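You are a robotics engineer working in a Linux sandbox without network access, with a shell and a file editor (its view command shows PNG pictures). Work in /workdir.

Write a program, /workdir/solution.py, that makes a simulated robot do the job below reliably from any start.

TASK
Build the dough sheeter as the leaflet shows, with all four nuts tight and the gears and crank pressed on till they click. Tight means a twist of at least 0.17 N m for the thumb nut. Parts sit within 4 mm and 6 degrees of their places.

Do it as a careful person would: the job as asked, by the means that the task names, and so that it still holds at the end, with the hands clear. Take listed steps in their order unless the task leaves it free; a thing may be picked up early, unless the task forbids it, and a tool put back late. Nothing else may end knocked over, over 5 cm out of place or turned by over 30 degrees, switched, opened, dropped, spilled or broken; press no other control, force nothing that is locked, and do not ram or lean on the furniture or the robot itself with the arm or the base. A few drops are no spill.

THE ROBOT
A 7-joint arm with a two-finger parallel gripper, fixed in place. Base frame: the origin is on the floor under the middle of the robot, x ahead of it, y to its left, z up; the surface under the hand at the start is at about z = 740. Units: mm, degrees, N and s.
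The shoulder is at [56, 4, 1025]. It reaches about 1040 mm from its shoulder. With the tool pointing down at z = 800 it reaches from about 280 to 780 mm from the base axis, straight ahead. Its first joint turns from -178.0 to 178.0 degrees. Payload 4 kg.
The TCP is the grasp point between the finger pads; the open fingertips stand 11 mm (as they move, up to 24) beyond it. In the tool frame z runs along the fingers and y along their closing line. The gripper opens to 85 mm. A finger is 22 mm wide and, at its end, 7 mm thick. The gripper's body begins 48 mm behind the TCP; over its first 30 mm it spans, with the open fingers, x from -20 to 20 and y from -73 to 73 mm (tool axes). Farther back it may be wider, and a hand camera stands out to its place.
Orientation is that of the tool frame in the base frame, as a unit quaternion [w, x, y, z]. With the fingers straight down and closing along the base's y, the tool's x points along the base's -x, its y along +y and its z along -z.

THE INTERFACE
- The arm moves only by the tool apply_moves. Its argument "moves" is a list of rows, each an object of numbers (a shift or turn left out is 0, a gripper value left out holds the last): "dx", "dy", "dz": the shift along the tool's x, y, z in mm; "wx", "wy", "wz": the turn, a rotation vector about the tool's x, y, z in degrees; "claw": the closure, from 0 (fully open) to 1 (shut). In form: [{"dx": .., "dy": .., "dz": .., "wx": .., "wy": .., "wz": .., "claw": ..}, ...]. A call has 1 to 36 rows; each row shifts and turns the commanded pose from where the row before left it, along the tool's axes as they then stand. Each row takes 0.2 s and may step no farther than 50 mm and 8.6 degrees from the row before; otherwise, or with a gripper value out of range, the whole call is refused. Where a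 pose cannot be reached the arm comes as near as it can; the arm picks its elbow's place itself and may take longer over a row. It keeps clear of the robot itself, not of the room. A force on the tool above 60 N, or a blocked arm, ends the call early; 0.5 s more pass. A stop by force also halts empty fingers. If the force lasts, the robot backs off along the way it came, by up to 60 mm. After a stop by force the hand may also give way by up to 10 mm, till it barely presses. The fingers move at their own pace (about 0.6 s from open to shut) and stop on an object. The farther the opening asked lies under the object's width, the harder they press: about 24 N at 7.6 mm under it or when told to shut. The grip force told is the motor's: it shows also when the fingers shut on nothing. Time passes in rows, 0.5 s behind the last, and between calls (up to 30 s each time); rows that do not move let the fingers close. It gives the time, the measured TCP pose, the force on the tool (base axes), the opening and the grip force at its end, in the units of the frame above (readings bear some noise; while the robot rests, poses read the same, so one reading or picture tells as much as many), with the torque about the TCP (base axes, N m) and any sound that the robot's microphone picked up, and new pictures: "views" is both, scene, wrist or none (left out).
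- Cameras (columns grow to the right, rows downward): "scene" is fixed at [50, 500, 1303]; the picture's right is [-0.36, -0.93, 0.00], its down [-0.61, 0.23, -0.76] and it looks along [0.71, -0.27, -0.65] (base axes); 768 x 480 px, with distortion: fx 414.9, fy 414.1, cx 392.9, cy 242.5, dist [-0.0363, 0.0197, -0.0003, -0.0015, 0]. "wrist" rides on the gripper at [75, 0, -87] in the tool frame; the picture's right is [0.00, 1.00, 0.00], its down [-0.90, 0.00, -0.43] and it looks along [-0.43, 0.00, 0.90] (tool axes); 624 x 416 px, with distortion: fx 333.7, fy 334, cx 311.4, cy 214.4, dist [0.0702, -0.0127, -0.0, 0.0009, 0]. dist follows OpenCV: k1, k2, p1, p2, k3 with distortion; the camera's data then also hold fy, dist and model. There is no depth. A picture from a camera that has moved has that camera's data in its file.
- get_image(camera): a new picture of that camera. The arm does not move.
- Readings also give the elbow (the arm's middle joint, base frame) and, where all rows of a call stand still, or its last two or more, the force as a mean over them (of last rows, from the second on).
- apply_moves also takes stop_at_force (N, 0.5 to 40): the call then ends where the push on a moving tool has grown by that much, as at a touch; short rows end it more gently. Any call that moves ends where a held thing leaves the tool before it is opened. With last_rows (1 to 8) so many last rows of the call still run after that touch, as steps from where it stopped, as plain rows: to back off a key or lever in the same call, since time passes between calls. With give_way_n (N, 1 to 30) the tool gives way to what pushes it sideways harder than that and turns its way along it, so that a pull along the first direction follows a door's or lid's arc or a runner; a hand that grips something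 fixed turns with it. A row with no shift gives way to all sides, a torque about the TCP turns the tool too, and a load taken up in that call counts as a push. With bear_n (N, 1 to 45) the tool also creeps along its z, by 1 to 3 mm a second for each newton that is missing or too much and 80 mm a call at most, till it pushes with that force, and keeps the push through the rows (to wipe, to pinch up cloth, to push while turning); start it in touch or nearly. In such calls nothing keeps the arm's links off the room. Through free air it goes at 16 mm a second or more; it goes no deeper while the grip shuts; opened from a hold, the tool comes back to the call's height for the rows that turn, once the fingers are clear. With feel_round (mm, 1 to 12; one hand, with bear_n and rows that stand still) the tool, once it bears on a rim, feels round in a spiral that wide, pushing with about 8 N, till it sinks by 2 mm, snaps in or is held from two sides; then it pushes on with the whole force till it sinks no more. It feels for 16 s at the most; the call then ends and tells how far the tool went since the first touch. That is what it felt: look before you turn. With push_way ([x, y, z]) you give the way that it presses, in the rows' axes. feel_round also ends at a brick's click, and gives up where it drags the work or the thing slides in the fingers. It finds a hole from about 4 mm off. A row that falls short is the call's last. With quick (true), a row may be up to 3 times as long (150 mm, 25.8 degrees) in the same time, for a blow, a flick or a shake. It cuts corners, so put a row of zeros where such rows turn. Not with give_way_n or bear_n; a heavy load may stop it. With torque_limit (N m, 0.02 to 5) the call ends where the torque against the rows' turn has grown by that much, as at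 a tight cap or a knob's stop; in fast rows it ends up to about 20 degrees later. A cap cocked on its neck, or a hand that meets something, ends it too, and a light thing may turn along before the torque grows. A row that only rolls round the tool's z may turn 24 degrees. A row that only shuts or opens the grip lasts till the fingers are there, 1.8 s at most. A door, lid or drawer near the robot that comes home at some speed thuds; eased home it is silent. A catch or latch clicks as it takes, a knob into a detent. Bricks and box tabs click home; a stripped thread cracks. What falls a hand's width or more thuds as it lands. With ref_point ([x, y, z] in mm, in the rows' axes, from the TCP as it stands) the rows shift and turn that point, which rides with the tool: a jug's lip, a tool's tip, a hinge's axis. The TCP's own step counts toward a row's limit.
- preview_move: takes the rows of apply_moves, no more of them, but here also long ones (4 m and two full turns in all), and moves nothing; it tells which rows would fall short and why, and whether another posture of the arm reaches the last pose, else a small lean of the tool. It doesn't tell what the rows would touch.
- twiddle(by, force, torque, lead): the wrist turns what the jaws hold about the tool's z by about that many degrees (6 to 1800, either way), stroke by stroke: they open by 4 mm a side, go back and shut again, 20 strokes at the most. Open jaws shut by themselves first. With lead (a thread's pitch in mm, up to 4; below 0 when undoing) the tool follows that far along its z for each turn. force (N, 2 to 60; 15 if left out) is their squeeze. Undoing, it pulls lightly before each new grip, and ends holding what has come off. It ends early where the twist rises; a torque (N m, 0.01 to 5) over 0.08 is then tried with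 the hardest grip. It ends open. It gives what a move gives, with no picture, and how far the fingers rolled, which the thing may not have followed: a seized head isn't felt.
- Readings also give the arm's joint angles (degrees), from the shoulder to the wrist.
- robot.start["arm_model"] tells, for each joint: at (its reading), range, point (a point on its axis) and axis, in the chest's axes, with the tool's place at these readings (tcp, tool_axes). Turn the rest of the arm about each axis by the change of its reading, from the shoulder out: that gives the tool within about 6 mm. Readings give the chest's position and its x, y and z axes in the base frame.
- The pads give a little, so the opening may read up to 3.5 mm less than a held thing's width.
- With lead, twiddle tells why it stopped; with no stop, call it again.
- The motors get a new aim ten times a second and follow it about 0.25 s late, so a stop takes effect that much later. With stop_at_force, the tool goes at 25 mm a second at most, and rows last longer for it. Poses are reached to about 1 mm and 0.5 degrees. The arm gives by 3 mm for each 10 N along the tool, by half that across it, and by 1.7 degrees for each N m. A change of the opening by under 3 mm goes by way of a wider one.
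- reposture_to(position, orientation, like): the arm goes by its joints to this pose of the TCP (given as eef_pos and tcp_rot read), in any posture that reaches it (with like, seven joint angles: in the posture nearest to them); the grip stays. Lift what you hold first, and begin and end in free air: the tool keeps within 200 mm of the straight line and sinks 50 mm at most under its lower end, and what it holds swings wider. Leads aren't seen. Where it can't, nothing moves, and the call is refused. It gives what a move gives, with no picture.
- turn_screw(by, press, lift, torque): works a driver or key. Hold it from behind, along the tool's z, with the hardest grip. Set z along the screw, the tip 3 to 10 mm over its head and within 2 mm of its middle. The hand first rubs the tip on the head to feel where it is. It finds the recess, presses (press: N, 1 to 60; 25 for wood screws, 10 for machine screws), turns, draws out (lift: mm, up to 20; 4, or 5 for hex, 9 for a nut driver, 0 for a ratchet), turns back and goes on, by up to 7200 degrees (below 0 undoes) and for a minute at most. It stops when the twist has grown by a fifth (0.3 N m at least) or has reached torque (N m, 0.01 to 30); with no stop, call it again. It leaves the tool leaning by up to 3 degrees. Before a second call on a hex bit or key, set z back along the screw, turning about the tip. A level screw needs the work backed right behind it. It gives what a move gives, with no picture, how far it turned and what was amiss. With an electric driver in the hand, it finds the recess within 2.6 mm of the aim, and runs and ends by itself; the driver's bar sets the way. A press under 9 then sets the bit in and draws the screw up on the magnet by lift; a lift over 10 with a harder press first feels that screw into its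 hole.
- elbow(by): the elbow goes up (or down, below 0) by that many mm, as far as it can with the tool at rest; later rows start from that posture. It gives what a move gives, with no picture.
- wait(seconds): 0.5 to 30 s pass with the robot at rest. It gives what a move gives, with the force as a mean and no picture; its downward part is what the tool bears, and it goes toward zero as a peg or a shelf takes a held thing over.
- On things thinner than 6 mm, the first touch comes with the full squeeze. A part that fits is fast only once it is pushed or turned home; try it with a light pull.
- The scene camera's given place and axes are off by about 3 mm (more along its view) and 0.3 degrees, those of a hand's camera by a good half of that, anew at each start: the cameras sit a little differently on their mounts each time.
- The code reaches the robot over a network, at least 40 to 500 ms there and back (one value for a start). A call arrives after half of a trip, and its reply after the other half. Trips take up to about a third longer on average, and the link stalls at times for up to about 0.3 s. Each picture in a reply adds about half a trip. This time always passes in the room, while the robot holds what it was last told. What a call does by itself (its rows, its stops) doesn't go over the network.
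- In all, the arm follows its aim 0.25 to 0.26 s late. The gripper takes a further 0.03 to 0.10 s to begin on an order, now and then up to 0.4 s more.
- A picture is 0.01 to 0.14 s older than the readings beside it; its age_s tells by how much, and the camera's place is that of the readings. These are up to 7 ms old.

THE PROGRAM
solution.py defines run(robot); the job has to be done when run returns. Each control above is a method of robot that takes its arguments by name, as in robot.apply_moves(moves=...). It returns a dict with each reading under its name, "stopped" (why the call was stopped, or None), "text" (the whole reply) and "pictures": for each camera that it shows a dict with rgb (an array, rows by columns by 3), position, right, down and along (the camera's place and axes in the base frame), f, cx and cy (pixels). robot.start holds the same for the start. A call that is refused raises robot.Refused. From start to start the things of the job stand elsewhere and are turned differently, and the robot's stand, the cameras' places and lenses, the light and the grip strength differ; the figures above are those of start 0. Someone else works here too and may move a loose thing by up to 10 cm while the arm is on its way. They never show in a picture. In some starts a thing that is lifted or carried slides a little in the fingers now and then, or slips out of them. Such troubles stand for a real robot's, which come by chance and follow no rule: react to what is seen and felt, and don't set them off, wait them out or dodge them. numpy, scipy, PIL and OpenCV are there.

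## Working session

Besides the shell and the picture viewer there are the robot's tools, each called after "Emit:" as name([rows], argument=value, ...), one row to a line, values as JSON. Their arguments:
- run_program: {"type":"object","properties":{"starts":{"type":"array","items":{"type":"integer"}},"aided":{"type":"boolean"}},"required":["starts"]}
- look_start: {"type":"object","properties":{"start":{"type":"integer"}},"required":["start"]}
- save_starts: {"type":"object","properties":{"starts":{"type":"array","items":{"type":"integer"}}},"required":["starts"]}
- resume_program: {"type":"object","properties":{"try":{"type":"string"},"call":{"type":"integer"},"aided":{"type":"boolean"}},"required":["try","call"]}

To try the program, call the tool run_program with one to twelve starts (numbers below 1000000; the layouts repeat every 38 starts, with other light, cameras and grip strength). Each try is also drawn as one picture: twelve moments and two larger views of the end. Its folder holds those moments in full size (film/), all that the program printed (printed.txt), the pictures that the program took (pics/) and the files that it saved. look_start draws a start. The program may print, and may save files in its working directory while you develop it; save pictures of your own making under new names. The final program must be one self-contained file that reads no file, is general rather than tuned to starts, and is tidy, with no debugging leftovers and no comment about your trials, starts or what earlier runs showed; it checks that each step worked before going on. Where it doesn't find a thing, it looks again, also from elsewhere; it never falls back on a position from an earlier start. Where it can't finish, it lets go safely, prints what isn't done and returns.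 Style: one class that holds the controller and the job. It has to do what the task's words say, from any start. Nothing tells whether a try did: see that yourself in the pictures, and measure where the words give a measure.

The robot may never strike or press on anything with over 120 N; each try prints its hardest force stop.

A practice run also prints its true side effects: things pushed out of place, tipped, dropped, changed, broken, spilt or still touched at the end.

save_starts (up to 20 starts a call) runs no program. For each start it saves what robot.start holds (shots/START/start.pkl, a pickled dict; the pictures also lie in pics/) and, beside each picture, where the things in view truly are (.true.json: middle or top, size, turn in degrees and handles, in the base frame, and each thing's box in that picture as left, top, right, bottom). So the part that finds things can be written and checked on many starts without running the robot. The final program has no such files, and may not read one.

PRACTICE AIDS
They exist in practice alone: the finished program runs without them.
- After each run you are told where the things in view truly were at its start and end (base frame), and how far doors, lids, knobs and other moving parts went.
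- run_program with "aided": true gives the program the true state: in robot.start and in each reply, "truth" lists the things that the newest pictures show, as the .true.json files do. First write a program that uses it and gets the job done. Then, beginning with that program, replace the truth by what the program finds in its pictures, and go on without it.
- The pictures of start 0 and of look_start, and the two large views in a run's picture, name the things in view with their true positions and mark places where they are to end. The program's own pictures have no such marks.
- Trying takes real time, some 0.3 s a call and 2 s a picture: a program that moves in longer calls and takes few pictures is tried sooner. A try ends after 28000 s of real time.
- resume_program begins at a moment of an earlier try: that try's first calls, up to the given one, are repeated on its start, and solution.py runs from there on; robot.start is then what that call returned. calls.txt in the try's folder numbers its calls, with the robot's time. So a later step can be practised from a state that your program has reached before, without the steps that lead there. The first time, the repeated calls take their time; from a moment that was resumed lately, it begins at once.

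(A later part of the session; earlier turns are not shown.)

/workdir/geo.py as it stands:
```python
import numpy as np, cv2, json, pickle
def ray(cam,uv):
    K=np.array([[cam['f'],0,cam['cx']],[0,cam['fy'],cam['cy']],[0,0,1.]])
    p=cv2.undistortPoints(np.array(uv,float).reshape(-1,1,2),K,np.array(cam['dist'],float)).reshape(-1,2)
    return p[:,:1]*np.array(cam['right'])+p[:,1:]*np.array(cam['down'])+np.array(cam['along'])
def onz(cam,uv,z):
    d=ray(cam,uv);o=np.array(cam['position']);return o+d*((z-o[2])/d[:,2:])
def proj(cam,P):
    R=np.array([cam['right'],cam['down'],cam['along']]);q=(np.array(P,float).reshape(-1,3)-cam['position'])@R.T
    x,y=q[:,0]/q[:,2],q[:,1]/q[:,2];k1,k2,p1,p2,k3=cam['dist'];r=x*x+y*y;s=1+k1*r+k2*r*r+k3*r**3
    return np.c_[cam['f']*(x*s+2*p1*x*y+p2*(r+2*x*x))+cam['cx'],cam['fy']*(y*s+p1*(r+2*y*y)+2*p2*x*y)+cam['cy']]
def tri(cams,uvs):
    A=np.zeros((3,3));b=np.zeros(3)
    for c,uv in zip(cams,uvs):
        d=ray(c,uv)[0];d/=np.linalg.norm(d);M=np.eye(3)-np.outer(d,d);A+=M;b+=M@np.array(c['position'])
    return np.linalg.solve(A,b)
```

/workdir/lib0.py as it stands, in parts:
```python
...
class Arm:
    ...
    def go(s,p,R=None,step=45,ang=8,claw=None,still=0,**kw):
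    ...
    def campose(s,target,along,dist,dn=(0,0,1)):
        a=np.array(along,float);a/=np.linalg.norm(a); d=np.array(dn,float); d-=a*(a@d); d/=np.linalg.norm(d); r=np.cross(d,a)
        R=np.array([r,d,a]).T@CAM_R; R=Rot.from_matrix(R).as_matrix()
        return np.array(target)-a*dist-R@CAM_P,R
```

View /workdir/tmp/leaf0.png

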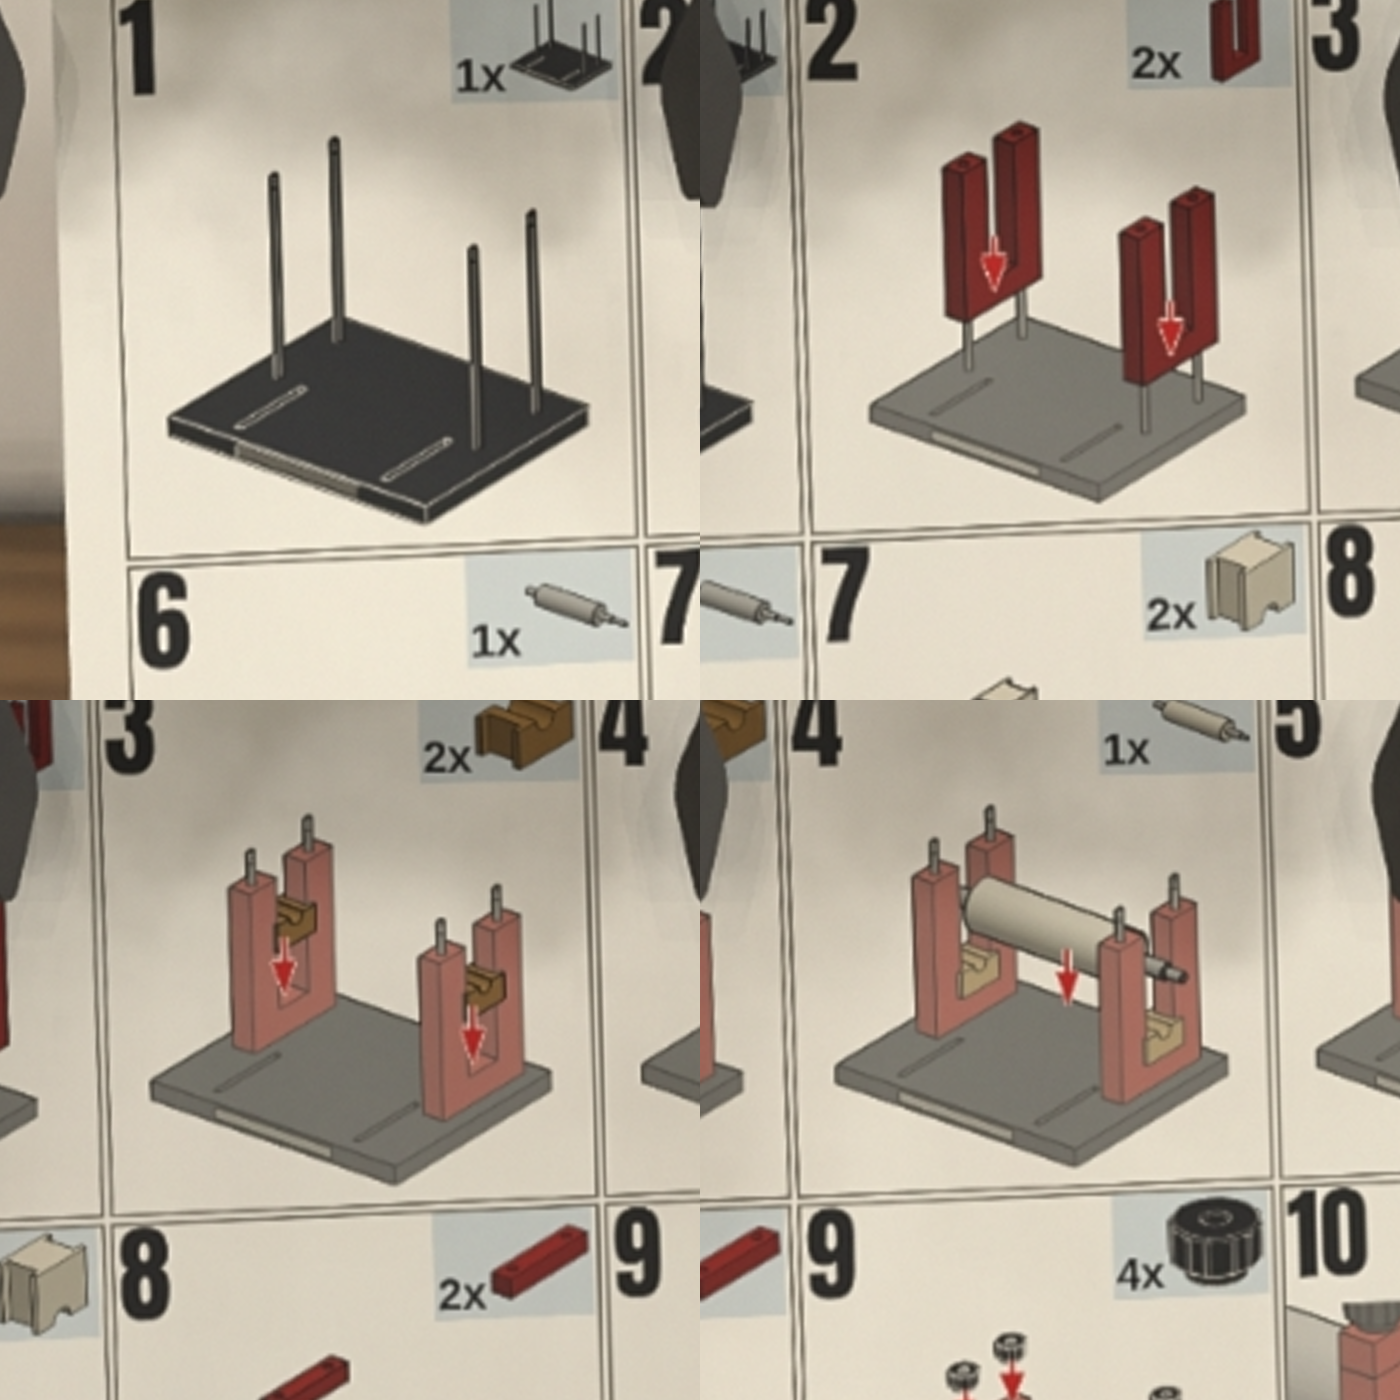

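View /workdir/tmp/leaf4.png

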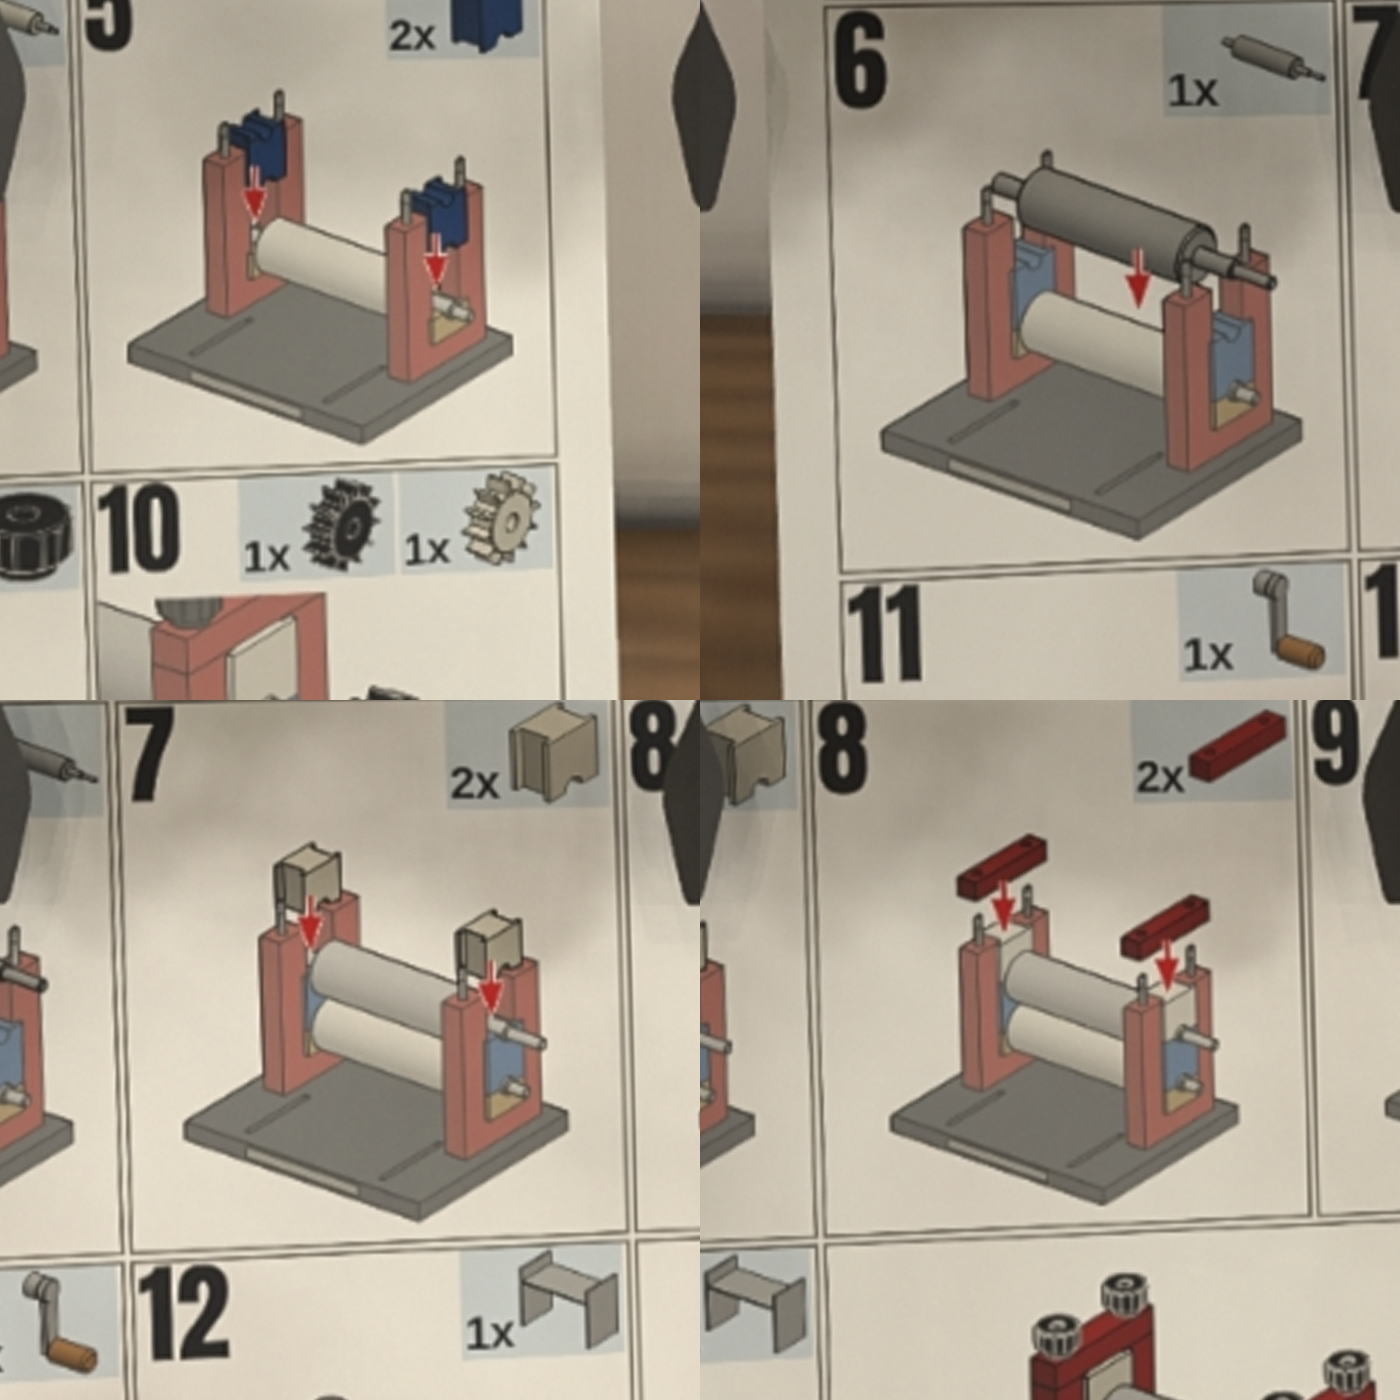

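View /workdir/tmp/leaf8.png

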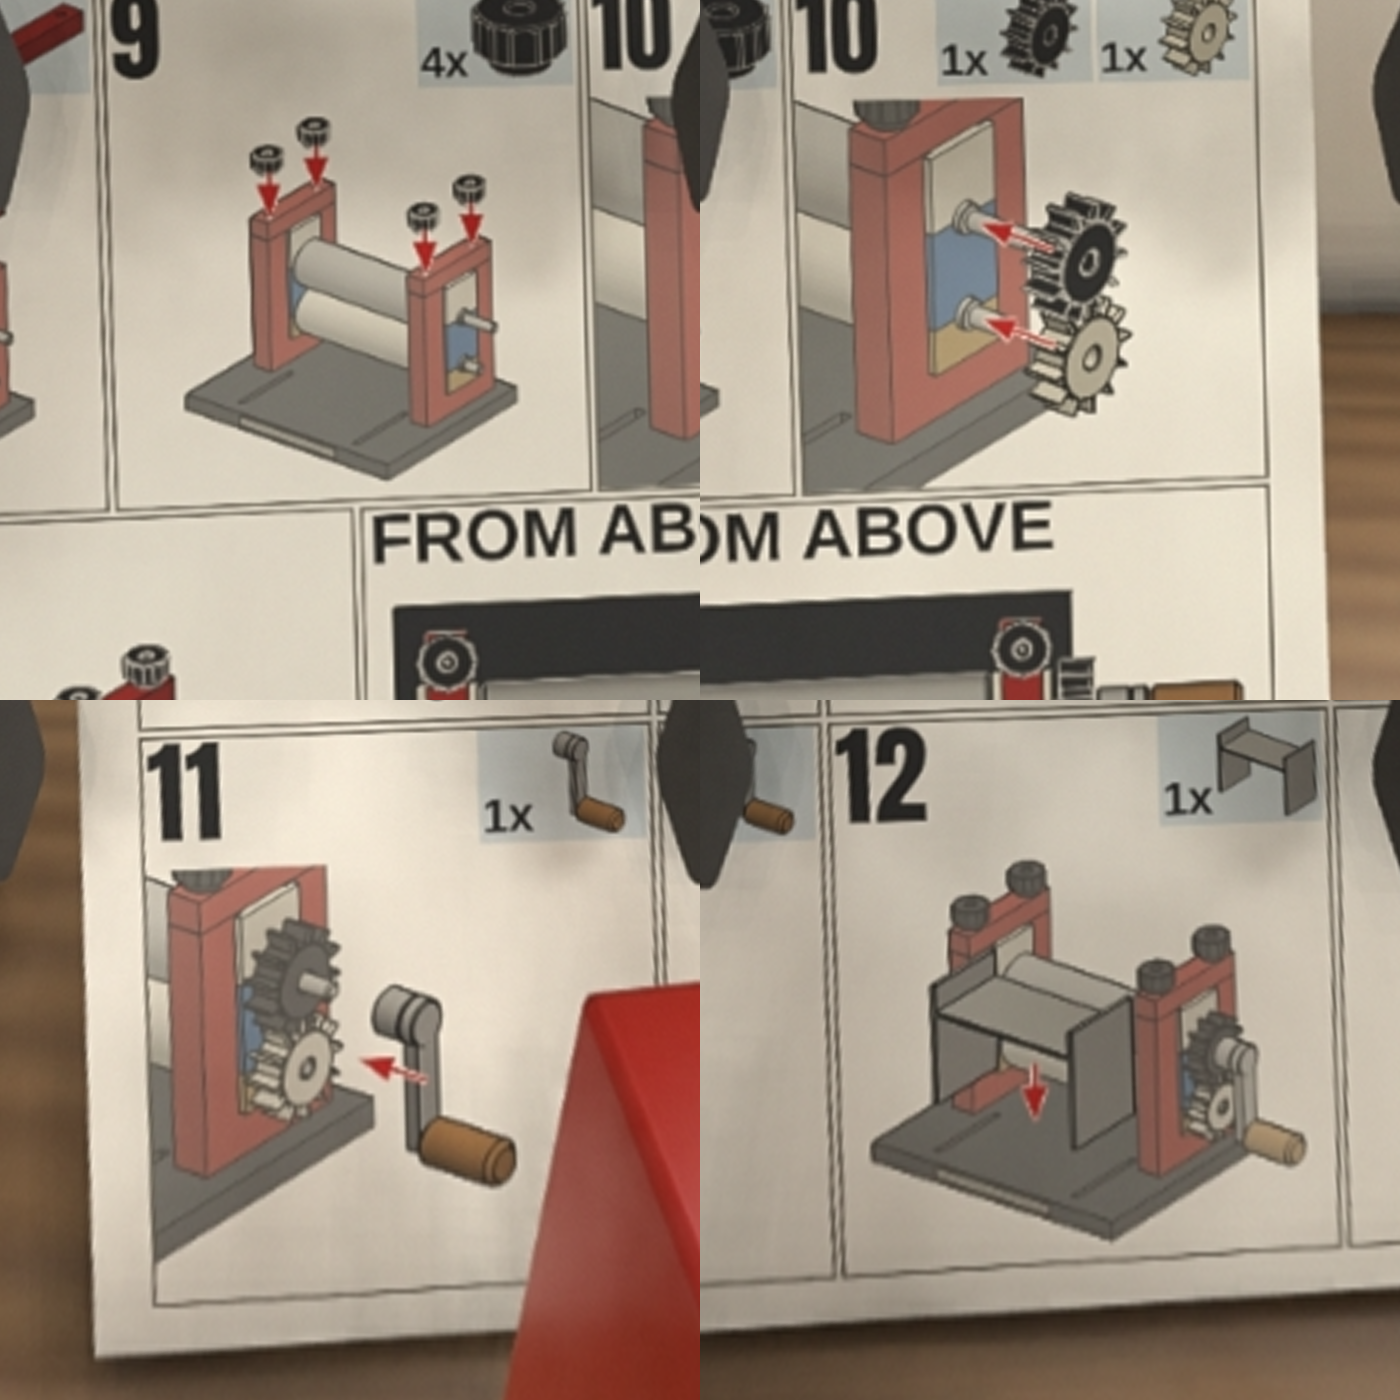

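View /workdir/tmp/leaf12.png

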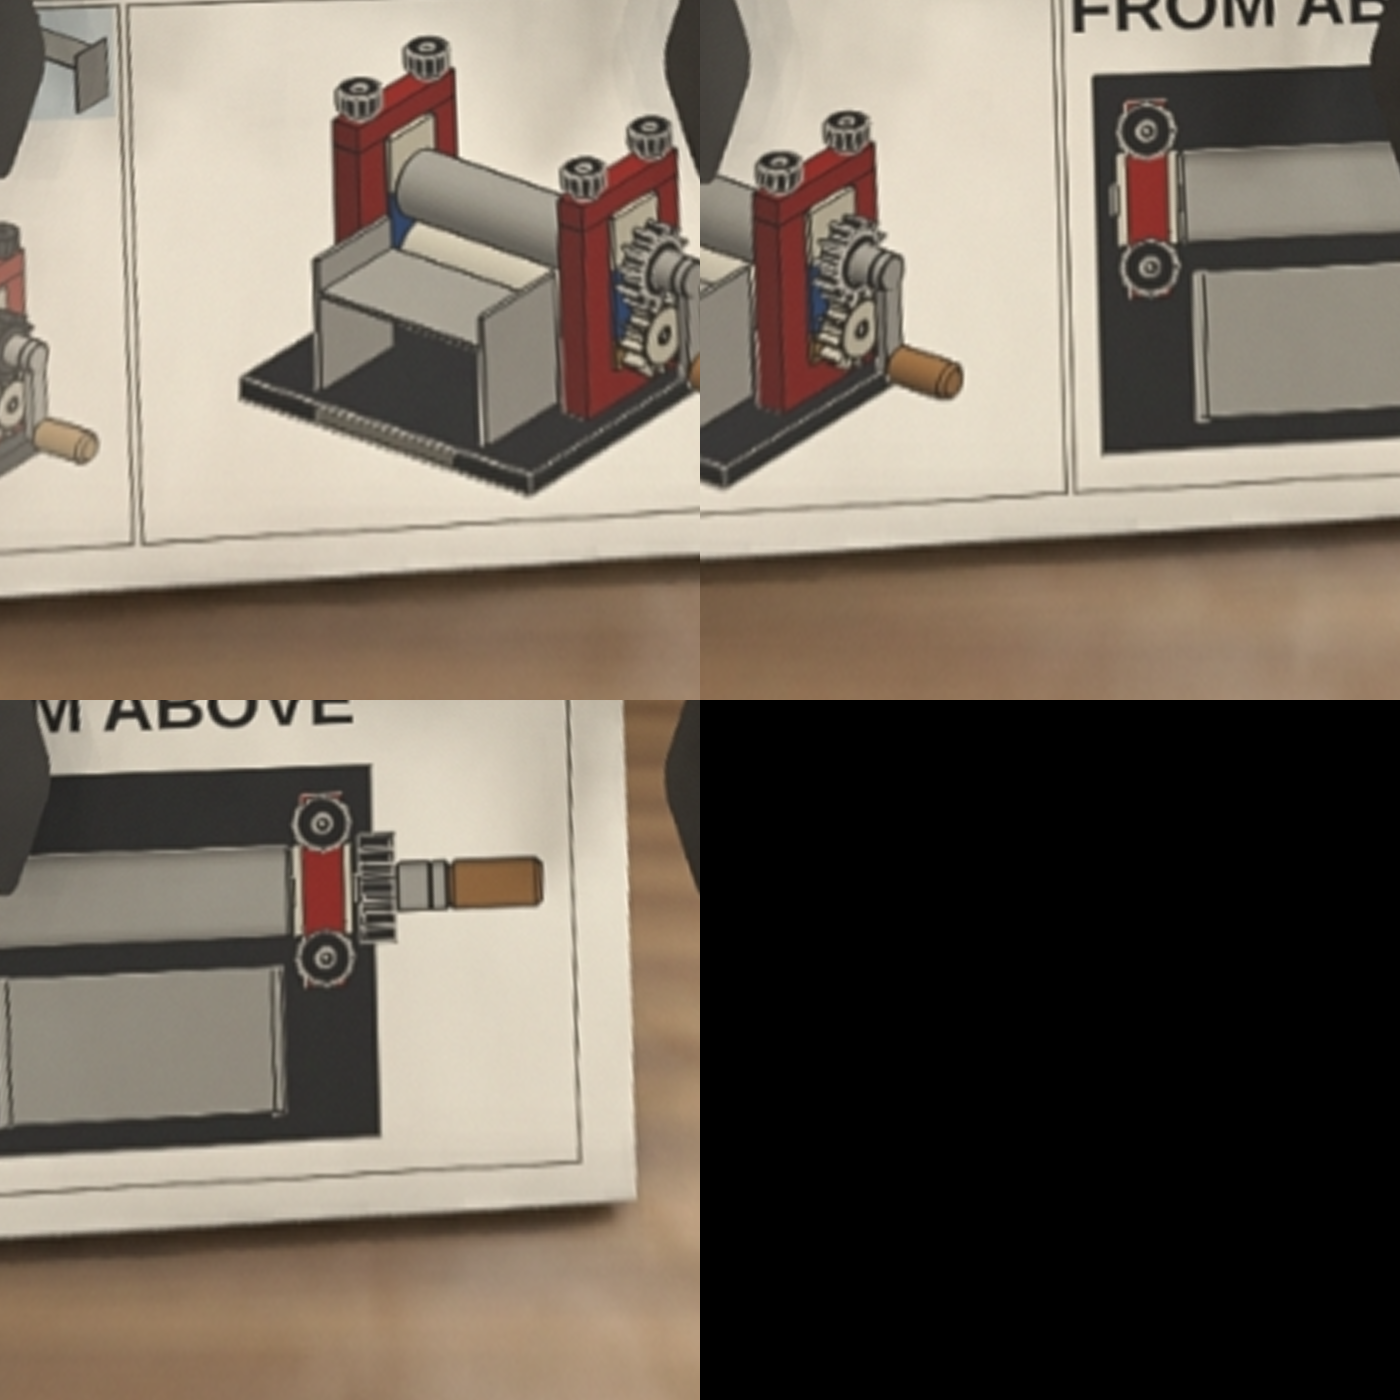

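```bash
cd /workdir
cat lib0.py > solution.py; cat >> solution.py <<'E'
def run(robot):
    a=Arm(robot)
    log=[]
    def view(t,az,pitch,dist,up=960):
        c,s=np.cos(np.radians(az)),np.sin(np.radians(az));cp,sp=np.cos(np.radians(pitch)),np.sin(np.radians(pitch))
        p,R=a.campose(t,(c*cp,s*cp,-sp),dist,dn=(c*sp,s*sp,cp))
        a.go([a.p[0],a.p[1],max(a.p[2],up)]); a.go([p[0],p[1],max(up,p[2])],R)
        o=a.go(p,R,views='wrist',still=2)
        log.append(o['pictures']['wrist'])
    # bronze, top bearing, gap block, nut, cap
    for t,yaw in (((319,433,750),126),((255,397,757),79),((254,237,761),110)):
        a0=yaw-90
        view(t,a0,90,145)
        view(t,a0,45,125,850)
        view(t,a0+45,45,125,850)
        view(t,a0+90,45,125,850)
    view((359,494,748),60,90,135);view((359,494,748),60,35,115,850)
    view((503,327,748),60,90,145);view((503,327,748),100,60,135)
    view((529,247,860),100,90,145);view((529,247,800),104,45,190)
    view((397,49,800),85,90,260);view((397,49,800),85,55,260);view((397,49,800),175,55,260)
    pickle.dump(log,open('log.pkl','wb'))
E
```

```text
(no output)
```

Emit:
run_program(starts=[8], aided=true)

```text
start 8: the program ran to its end; ended at 102 s after 63 calls; force stops 0; side effects: none; picture: runs/005_start8/film.png
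truly, at the start (base frame, mm): sheeter base middle [397.0, 49.0, 821.0], turned -95.0 degrees; slotted cheek middle [567.0, 114.0, 800.0], turned -83.0 degrees; cap bar middle [700.0, 275.0, 748.0], turned 9.0 degrees; low bronze bearing middle [319.0, 433.0, 750.0], turned 126.0 degrees; gap block middle [510.0, 524.0, 761.0], turned -131.0 degrees; top bearing middle [255.0, 397.0, 757.0], turned 79.0 degrees; slotted cheek middle [529.0, 247.0, 800.0], turned -76.0 degrees; cap bar middle [503.0, 327.0, 748.0], turned -94.0 degrees; low bronze bearing middle [378.0, 247.0, 750.0], turned -175.0 degrees; gap block middle [254.0, 237.0, 761.0], turned 110.0 degrees; top bearing middle [514.0, 436.0, 757.0], turned -113.0 degrees; white roller middle [460.0, -288.0, 766.0], turned -180.0 degrees; steel roller middle [532.0, -295.0, 766.0], turned 180.0 degrees; feed bridge middle [337.0, -353.0, 785.0], turned -42.0 degrees; thumb nut middle [652.0, 382.0, 748.0], turned 105.0 degrees; thumb nut middle [359.0, 494.0, 748.0], turned 5.0 degrees
truly, at the end (base frame, mm): sheeter base middle [397.0, 49.0, 821.0], turned -95.0 degrees; slotted cheek middle [567.0, 114.0, 800.0], turned -83.0 degrees; cap bar middle [700.0, 275.0, 748.0], turned 9.0 degrees; low bronze bearing middle [319.0, 433.0, 750.0], turned 126.0 degrees; gap block middle [510.0, 524.0, 761.0], turned -131.0 degrees; top bearing middle [254.0, 397.0, 757.0], turned 79.0 degrees; slotted cheek middle [529.0, 247.0, 800.0], turned -76.0 degrees; cap bar middle [503.0, 327.0, 748.0], turned -94.0 degrees; low bronze bearing middle [378.0, 247.0, 750.0], turned -175.0 degrees; gap block middle [254.0, 237.0, 761.0], turned 110.0 degrees; top bearing middle [514.0, 436.0, 757.0], turned -113.0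 degrees; white roller middle [460.0, -288.0, 766.0], turned -180.0 degrees; steel roller middle [532.0, -295.0, 766.0], turned 180.0 degrees; feed bridge middle [337.0, -353.0, 785.0], turned -42.0 degrees; thumb nut middle [652.0, 382.0, 748.0], turned 105.0 degrees; thumb nut middle [359.0, 494.0, 748.0], turned 5.0 degrees
3, 0.0, -0.3] w 85.2 t 78.2 q [37.0, 37.8, 15.9, 67.2, -27.9, 74.8, -78.5]
go [500.5 340.9 784.1] err [19.56 60.66 28.77] [13.08  0.34 18.59] F [0.3, -0.1, -0.7] w 85.2 t 80.0 q [39.6, 50.4, 13.1, 76.6, -34.0, 53.7, -72.3]
go [500.5 340.9 960. ] err [28.26 20.16 25.9 ] [13.01  0.09 18.48] F [-0.3, 0.7, -1.0] w 85.2 t 81.5 q [37.1, 37.9, 16.3, 66.9, -28.1, 75.1, -78.6]
go [523.7 276.9 960. ] err [46.77 32.94 11.9 ] [13.18  0.07 18.38] F [0.6, -0.6, 0.5] w 85.2 t 82.8 q [51.5, 42.6, 28.7, 62.3, -6.0, 75.2, -91.4]
go [523.7 276.9 894.2] err [43.47 47.84 11.79] [13.01  0.06 18.37] F [0.4, -0.2, 0.1] w 85.2 t 84.2 q [53.5, 46.9, 29.2, 67.1, -8.1, 67.1, -92.7]
go [523.7 276.9 960. ] err [45.27 32.24 10.2 ] [13.18  0.07 18.38] F [0.0, -0.1, 0.2] w 85.2 t 85.5 q [52.2, 42.5, 29.8, 63.1, -6.7, 74.6, -90.9]
go [537.4 213.5 960. ] err [65.54 43.14 -2.8 ] [13.29 -0.   18.87] F [0.9, 0.4, -0.5] w 85.2 t 87.3 q [13.6, 48.6, 9.1, 57.0, -37.5, 86.6, -56.8]
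go [537.4 213.5 877.5] err [62.34 62.34  0.75] [13.14  0.4  18.84] F [-0.3, -0.6, 6.0] w 85.6 t 88.7 q [15.2, 53.3, 8.0, 62.5, -38.4, 77.2, -53.1]
go [537.4 213.5 960. ] err [66.24 44.84 -3.  ] [1.327e+01 1.000e-02 1.877e+01] F [0.7, -0.5, 0.4] w 85.3 t 89.9 q [13.5, 48.7, 8.4, 56.8, -37.0, 86.3, -57.4]
go [399.6  79.2 960. ] err [114.06  10.39 -37.8 ] [13.5  -0.05 18.46] F [-0.2, 0.7, 0.3] w 85.3 t 92.0 q [41.4, 30.0, 33.4, 96.4, -4.7, 56.5, -86.0]
go [399.6  79.2 949.2] err [113.16  11.99 -37.81] [13.42  0.04 18.44] F [-1.0, -0.6, 0.9] w 85.3 t 93.2 q [41.4, 30.9, 33.1, 97.3, -5.1, 54.9, -86.1]
go [399.6  79.2 960. ] err [114.56   9.69 -38.5 ] [13.41 -0.12 18.47] F [-0.1, 0.3, -0.6] w 85.3 t 94.1 q [41.3, 30.1, 33.4, 96.4, -4.8, 56.4, -85.9]
go [391.7 -11.5 960. ] err [143.19  13.21 -59.4 ] [13.27  0.09 18.51] F [0.4, -0.1, -0.1] w 85.3 t 95.8 q [-1.8, 37.3, 18.5, 87.9, -32.6, 71.7, -43.7]
go [391.7 -11.5 939.6] err [142.09  17.41 -58.62] [13.19  0.17 18.52] F [0.0, 0.2, 0.1] w 85.3 t 97.0 q [-1.7, 38.6, 18.0, 89.7, -33.4, 68.8, -42.6]
go [391.7 -11.5 960. ] err [144.39  13.11 -59.3 ] [1.318e+01 1.000e-02 1.850e+01] F [0.4, -0.4, -0.3] w 85.3 t 97.9 q [-1.9, 37.3, 18.4, 87.8, -32.5, 71.7, -43.8]
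go [457.5  43.7 960. ] err [123.09  29.99 -44.  ] [ 1.344e+01 -1.000e-02  1.876e+01] F [-0.9, 0.0, -0.4] w 85.3 t 100.9 q [2.0, 43.6, 1.0, 68.0, -11.9, 80.1, 17.1]
go [457.5  43.7 939.6] err [122.69  34.59 -43.32] [ 1.354e+01 -1.000e-02  1.864e+01] F [0.7, -0.3, -0.2] w 85.3 t 102.1 q [2.3, 44.7, 0.9, 69.7, -12.1, 77.3, 17.0]
```

```bash
cd /workdir; ls runs/005_start8; cut -c1-190 runs/005_start8/printed.txt | head -48
```

```text
calls.txt
film
film.png
log.pkl
pics
printed.txt
solution.py
go [540.8 -54.3 986.3] err [ 0.  -0.3  0. ] [ 0.    0.   -0.11] F [0.1, -0.9, 0.2] w 85.2 t 0.8 q [19.6, 30.0, 42.2, 84.3, -20.5, 73.6, -155.4]
go [343.5 450.8 960. ] err [  4.67 -14.52   0.4 ] [ 0.21 -0.93 -1.01] F [-0.5, 0.0, -0.8] w 85.2 t 4.1 q [71.4, 60.2, 63.0, 46.5, -48.6, 117.8, -175.5]
go [343.5 450.8 784.2] err [ 10.47 -12.32   1.29] [ 0.36 -0.77 -1.17] F [-0.4, -0.5, -0.3] w 85.2 t 5.9 q [73.1, 72.1, 59.3, 57.4, -53.1, 100.1, -170.1]
go [343.5 450.8 850. ] err [  8.37 -12.72   2.4 ] [ 0.44 -1.   -1.19] F [0.4, -0.1, -0.2] w 85.2 t 7.1 q [73.0, 66.6, 60.1, 55.4, -49.9, 105.5, -171.8]
go [328.2 439.7 850. ] err [  7.78 -14.6   -0.2 ] [ 0.46 -0.74 -0.87] F [-0.4, 0.2, -0.7] w 85.2 t 8.9 q [107.1, 50.9, 73.5, 112.8, -69.0, 45.6, -145.8]
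go [328.2 439.7 781.5] err [  9.98 -14.3   -0.29] [ 0.37 -0.76 -1.  ] F [0.0, 0.9, 0.4] w 85.2 t 10.3 q [102.2, 56.2, 63.9, 115.0, -81.7, 39.2, -136.5]
go [328.2 439.7 850. ] err [  8.08 -14.2   -1.5 ] [ 0.46 -0.74 -0.87] F [-0.8, 0.4, -0.1] w 85.2 t 11.3 q [106.6, 50.3, 72.2, 112.8, -68.5, 44.6, -146.2]
go [320.8 444.3 850. ] err [  8.32 -13.95   0.  ] [ 0.57 -1.02 -1.13] F [-0.1, -0.3, 0.8] w 85.2 t 13.1 q [91.4, 41.9, 58.9, 112.8, -71.8, 48.0, -91.7]
go [320.8 444.3 781.5] err [ 10.22 -13.85  -0.59] [ 0.41 -1.01 -1.13] F [-0.2, 0.3, -0.9] w 85.2 t 14.5 q [86.6, 49.3, 51.8, 114.9, -85.1, 44.5, -79.9]
go [320.8 444.3 850. ] err [  8.62 -14.65  -1.5 ] [ 0.48 -1.09 -1.14] F [0.5, -0.9, -0.4] w 85.2 t 15.6 q [91.1, 41.8, 58.4, 112.9, -71.7, 47.8, -91.6]
go [312.3 442.2 850. ] err [  9.4  -13.72  -0.7 ] [ 0.43 -1.05 -1.19] F [-0.4, -0.2, -0.4] w 85.2 t 17.4 q [77.5, 43.1, 48.5, 101.3, -59.8, 62.3, -56.4]
go [312.3 442.2 781.5] err [  8.9  -14.92  -0.89] [ 0.49 -0.97 -1.03] F [0.3, -0.1, 0.5] w 85.2 t 18.8 q [74.7, 49.9, 44.0, 103.9, -68.1, 56.9, -48.0]
go [312.3 442.2 960. ] err [  8.   -16.92  -0.1 ] [ 0.44 -1.07 -1.04] F [0.4, -0.2, 0.0] w 85.2 t 20.4 q [81.2, 33.4, 54.2, 93.8, -48.7, 72.8, -68.4]
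go [284.8 391.2 960. ] err [ 7.83 -9.81 -1.3 ] [ 5.21 -4.17 11.73] F [-0.5, 0.4, -0.8] w 85.2 t 24.4 q [86.5, 61.3, 94.6, 87.4, -65.4, 117.4, -175.6]
go [284.8 391.2 791.2] err [20.63  6.99 -1.31] [ 5.26 -4.17 11.95] F [-0.3, -0.4, -0.4] w 85.2 t 26.2 q [83.2, 71.0, 76.4, 92.6, -74.0, 98.6, -172.8]
go [284.8 391.2 850. ] err [16.23 -0.31 -2.4 ] [ 5.36 -4.3  11.92] F [-1.1, 0.7, 0.0] w 85.2 t 27.2 q [84.5, 65.5, 80.3, 92.7, -69.1, 102.1, -174.0]
go [266.2 394.8 850. ] err [17.51 -3.53 -2.3 ] [ 5.84  1.03 12.32] F [-0.1, 0.2, -0.2] w 85.2 t 29.4 q [111.3, 95.8, 123.8, 117.6, -87.1, 105.3, -175.3]
go [266.2 394.8 788.5] err [15.81 -3.03 50.91] [ 5.87  1.12 12.91] F [-0.7, 0.0, -0.8] w 85.2 t 30.4 q [113.7, 92.9, 118.6, 118.2, -86.4, 99.2, -175.1]
go [266.2 394.8 850. ] err [ 16.61 -10.33  52.  ] [ 5.87  1.12 12.91] F [-0.3, 0.3, -0.4] w 85.2 t 31.4 q [114.2, 83.2, 121.4, 115.2, -77.3, 97.6, -173.8]
go [264.4 403.4 850. ] err [14.85 -9.27 50.6 ] [ 5.77  0.98 12.76] F [-1.2, -0.3, -0.2] w 85.2 t 33.3 q [111.3, 76.0, 116.3, 123.8, -85.8, 97.2, -119.2]
go [264.4 403.4 788.5] err [12.65 -3.57 52.51] [ 5.77  0.98 12.76] F [0.4, 0.0, -0.3] w 85.2 t 34.7 q [111.3, 82.7, 109.6, 127.2, -94.6, 95.3, -118.5]
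go [264.4 403.4 850. ] err [14.95 -8.97 51.7 ] [ 5.85  1.14 12.64] F [-0.3, -0.5, 0.0] w 85.2 t 35.8 q [111.2, 76.0, 116.4, 123.7, -85.8, 97.3, -119.4]
go [257.2 408.2 850. ] err [ 14.83 -10.69  51.  ] [ 5.52  1.07 12.75] F [-0.4, 0.7, 0.5] w 85.2 t 37.6 q [102.9, 63.1, 102.2, 121.1, -83.5, 96.5, -69.0]
go [257.2 408.2 788.5] err [12.43 -5.39 51.31] [ 5.51  1.11 12.51] F [0.6, 0.3, -0.4] w 85.2 t 39.0 q [101.5, 69.2, 95.0, 124.6, -92.0, 94.2, -65.3]
go [257.2 408.2 960. ] err [ 17.33 -23.09  51.3 ] [ 5.42  1.04 12.49] F [0.5, 0.5, -0.2] w 85.2 t 40.5 q [107.1, 50.2, 110.7, 111.2, -70.0, 98.3, -78.5]
go [282.5 247.4 960. ] err [ 52.2  -10.97  34.1 ] [ 5.76  1.11 12.62] F [0.3, 0.3, -0.5] w 85.2 t 43.0 q [76.5, 47.1, 80.5, 86.8, -36.0, 107.5, -140.2]
go [282.5 247.4 795.2] err [45.2   4.13 34.99] [ 5.79  1.14 12.76] F [-1.1, 0.5, -0.1] w 85.2 t 44.8 q [75.6, 60.8, 71.5, 98.1, -48.8, 91.0, -135.7]
go [282.5 247.4 850. ] err [47.4  -0.97 33.7 ] [ 5.92  1.02 12.71] F [1.0, -0.1, -0.2] w 85.2 t 45.9 q [76.2, 55.5, 74.5, 95.9, -43.8, 95.2, -137.3]
go [264.7 240.9 850. ] err [50.69 -3.6  33.4 ] [ 5.8   1.32 12.91] F [0.4, -0.4, 0.4] w 85.2 t 47.7 q [104.9, 37.3, 95.9, 140.6, -74.3, 51.2, -107.3]
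go [264.7 240.9 792.5] err [49.19  1.6  33.71] [ 5.75  1.08 12.77] F [-0.7, -0.1, 0.4] w 85.2 t 49.1 q [95.2, 45.4, 82.4, 145.0, -93.0, 52.4, -92.9]
go [264.7 240.9 850. ] err [49.99 -4.2  32.  ] [ 5.86  1.1  12.79] F [-0.5, 0.4, -0.6] w 85.2 t 50.1 q [105.0, 36.2, 94.8, 141.1, -74.8, 49.4, -106.9]
go [258.8 247.3 850. ] err [50.58 -6.03 34.5 ] [ 5.65  0.95 12.99] F [-0.3, -0.5, 0.1] w 85.2 t 51.9 q [82.9, 29.1, 78.7, 136.9, -69.7, 57.7, -58.3]
go [258.8 247.3 792.5] err [48.68 -0.13 35.41] [ 5.67  0.96 12.91] F [0.3, -0.4, 0.1] w 85.2 t 53.3 q [73.8, 38.8, 67.9, 140.8, -84.8, 58.9, -44.3]
go [258.8 247.3 850. ] err [51.68 -5.43 33.5 ] [ 5.67  0.98 12.75] F [-0.4, -0.4, 0.5] w 85.2 t 54.4 q [82.1, 28.6, 77.3, 136.8, -69.8, 56.8, -58.6]
go [250.1 247.7 850. ] err [49.8  -8.71 34.8 ] [ 5.66  1.04 12.7 ] F [-0.4, 0.8, 0.2] w 85.2 t 56.2 q [68.4, 31.4, 64.6, 125.6, -56.5, 68.3, -25.9]
go [250.1 247.7 792.5] err [49.1  -2.91 33.81] [ 5.82  1.09 12.54] F [0.4, 0.5, 0.4] w 85.2 t 57.6 q [62.8, 39.5, 57.1, 128.7, -66.7, 64.4, -16.0]
go [250.1 247.7 960. ] err [ 54.6  -18.61  34.5 ] [ 5.66  1.04 12.7 ] F [0.1, -0.5, 0.0] w 85.2 t 59.0 q [79.8, 17.1, 75.0, 115.0, -40.2, 77.0, -45.6]
go [374.2 520.3 960. ] err [-16.56 -36.36  57.8 ] [11.53  0.88 18.78] F [0.5, -0.2, -1.3] w 85.2 t 61.9 q [69.5, 56.7, 49.9, 29.1, -36.4, 117.7, -145.6]
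go [374.2 520.3 772.2] err [-26.16   2.74  60.19] [11.47  0.98 18.76] F [0.2, -0.2, 0.0] w 85.2 t 63.9 q [74.7, 67.9, 47.8, 42.2, -39.3, 97.1, -144.6]
go [374.2 520.3 850. ] err [-23.56 -13.76  59.6 ] [11.63  0.94 18.76] F [0.8, -0.4, -0.5] w 85.2 t 65.0 q [73.9, 61.7, 48.3, 40.9, -36.4, 103.6, -144.2]
go [366.  506.1 850. ] err [-17.97 -14.78  57.5 ] [11.52  0.99 18.83] F [-0.6, -0.7, 0.2] w 85.2 t 67.3 q [63.5, 30.2, 22.9, 113.6, -86.8, 34.8, -74.7]
go [366.  506.1 775.3] err [-22.17   0.12  58.84] [11.45  1.11 18.78] F [-0.2, -0.6, 0.1] w 85.2 t 68.7 q [62.7, 40.1, 19.7, 114.7, -105.8, 35.0, -56.3]
go [366.  506.1 960. ] err [-12.57 -37.48  53.6 ] [11.61  0.91 18.72] F [-0.3, -0.2, -0.3] w 85.2 t 70.3 q [65.7, 18.2, 28.0, 107.7, -60.8, 40.9, -100.9]
go [518.2 353.3 960. ] err [21.54 26.24 27.5 ] [13.22  0.21 18.54] F [0.9, 1.3, -0.8] w 85.2 t 72.8 q [43.8, 63.6, 31.6, 13.2, -23.0, 117.9, -134.7]
go [518.2 353.3 782.2] err [13.54 63.44 32.49] [13.16  0.31 18.53] F [0.4, -0.3, -0.2] w 85.2 t 74.7 q [50.4, 69.9, 30.3, 33.0, -22.7, 93.9, -134.8]
go [518.2 353.3 960. ] err [22.74 23.74 27.4 ] [13.33  0.02 18.58] F [-0.7, -0.1, 0.7] w 85.2 t 76.1 q [43.9, 62.7, 30.0, 15.1, -21.2, 116.6, -134.3]
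go [500.5 340.9 960. ] err [27.06 20.46 25.2 ] [13.18  0.11 18.58] F [0.3, 0.0, -0.3] w 85.2 t 78.2 q [37.0, 37.8, 15.9, 67.2, -27.9, 74.8, -78.5]
go [500.5 340.9 784.1] err [19.56 60.66 28.77] [13.08  0.34 18.59] F [0.3, -0.1, -0.7] w 85.2 t 80.0 q [39.6, 50.4, 13.1, 76.6, -34.0, 53.7, -72.3]
```

```bash
cd /workdir; cat > vis.py <<'E'
from geo import *
from PIL import Image, ImageDraw
def crop(c,P,half,size=480):
    uv=proj(c,P)[0]; d=np.linalg.norm(np.array(P)-c['position']); h=half*c['f']/d
    s=size/(2*h); M=np.array([[s,0,size/2-s*uv[0]],[0,s,size/2-s*uv[1]]])
    return cv2.warpAffine(c['rgb'],M,(size,size),flags=cv2.INTER_CUBIC),M
def sheet(ims,cols,path):
    ims=list(ims)
    while len(ims)%cols: ims.append(np.zeros_like(ims[0]))
    Image.fromarray(np.vstack([np.hstack(ims[i:i+cols]) for i in range(0,len(ims),cols)])).save(path)
E
python3 - <<'E'
from vis import *
L=pickle.load(open('runs/005_start8/log.pkl','rb'))
T=[(319,433,750)]*4+[(255,397,757)]*4+[(254,237,761)]*4
sheet([crop(c,t,36,390)[0][::-1,::-1] for c,t in zip(L,T)],4,'tmp/a.png')
E
```

```text
(no output)
```

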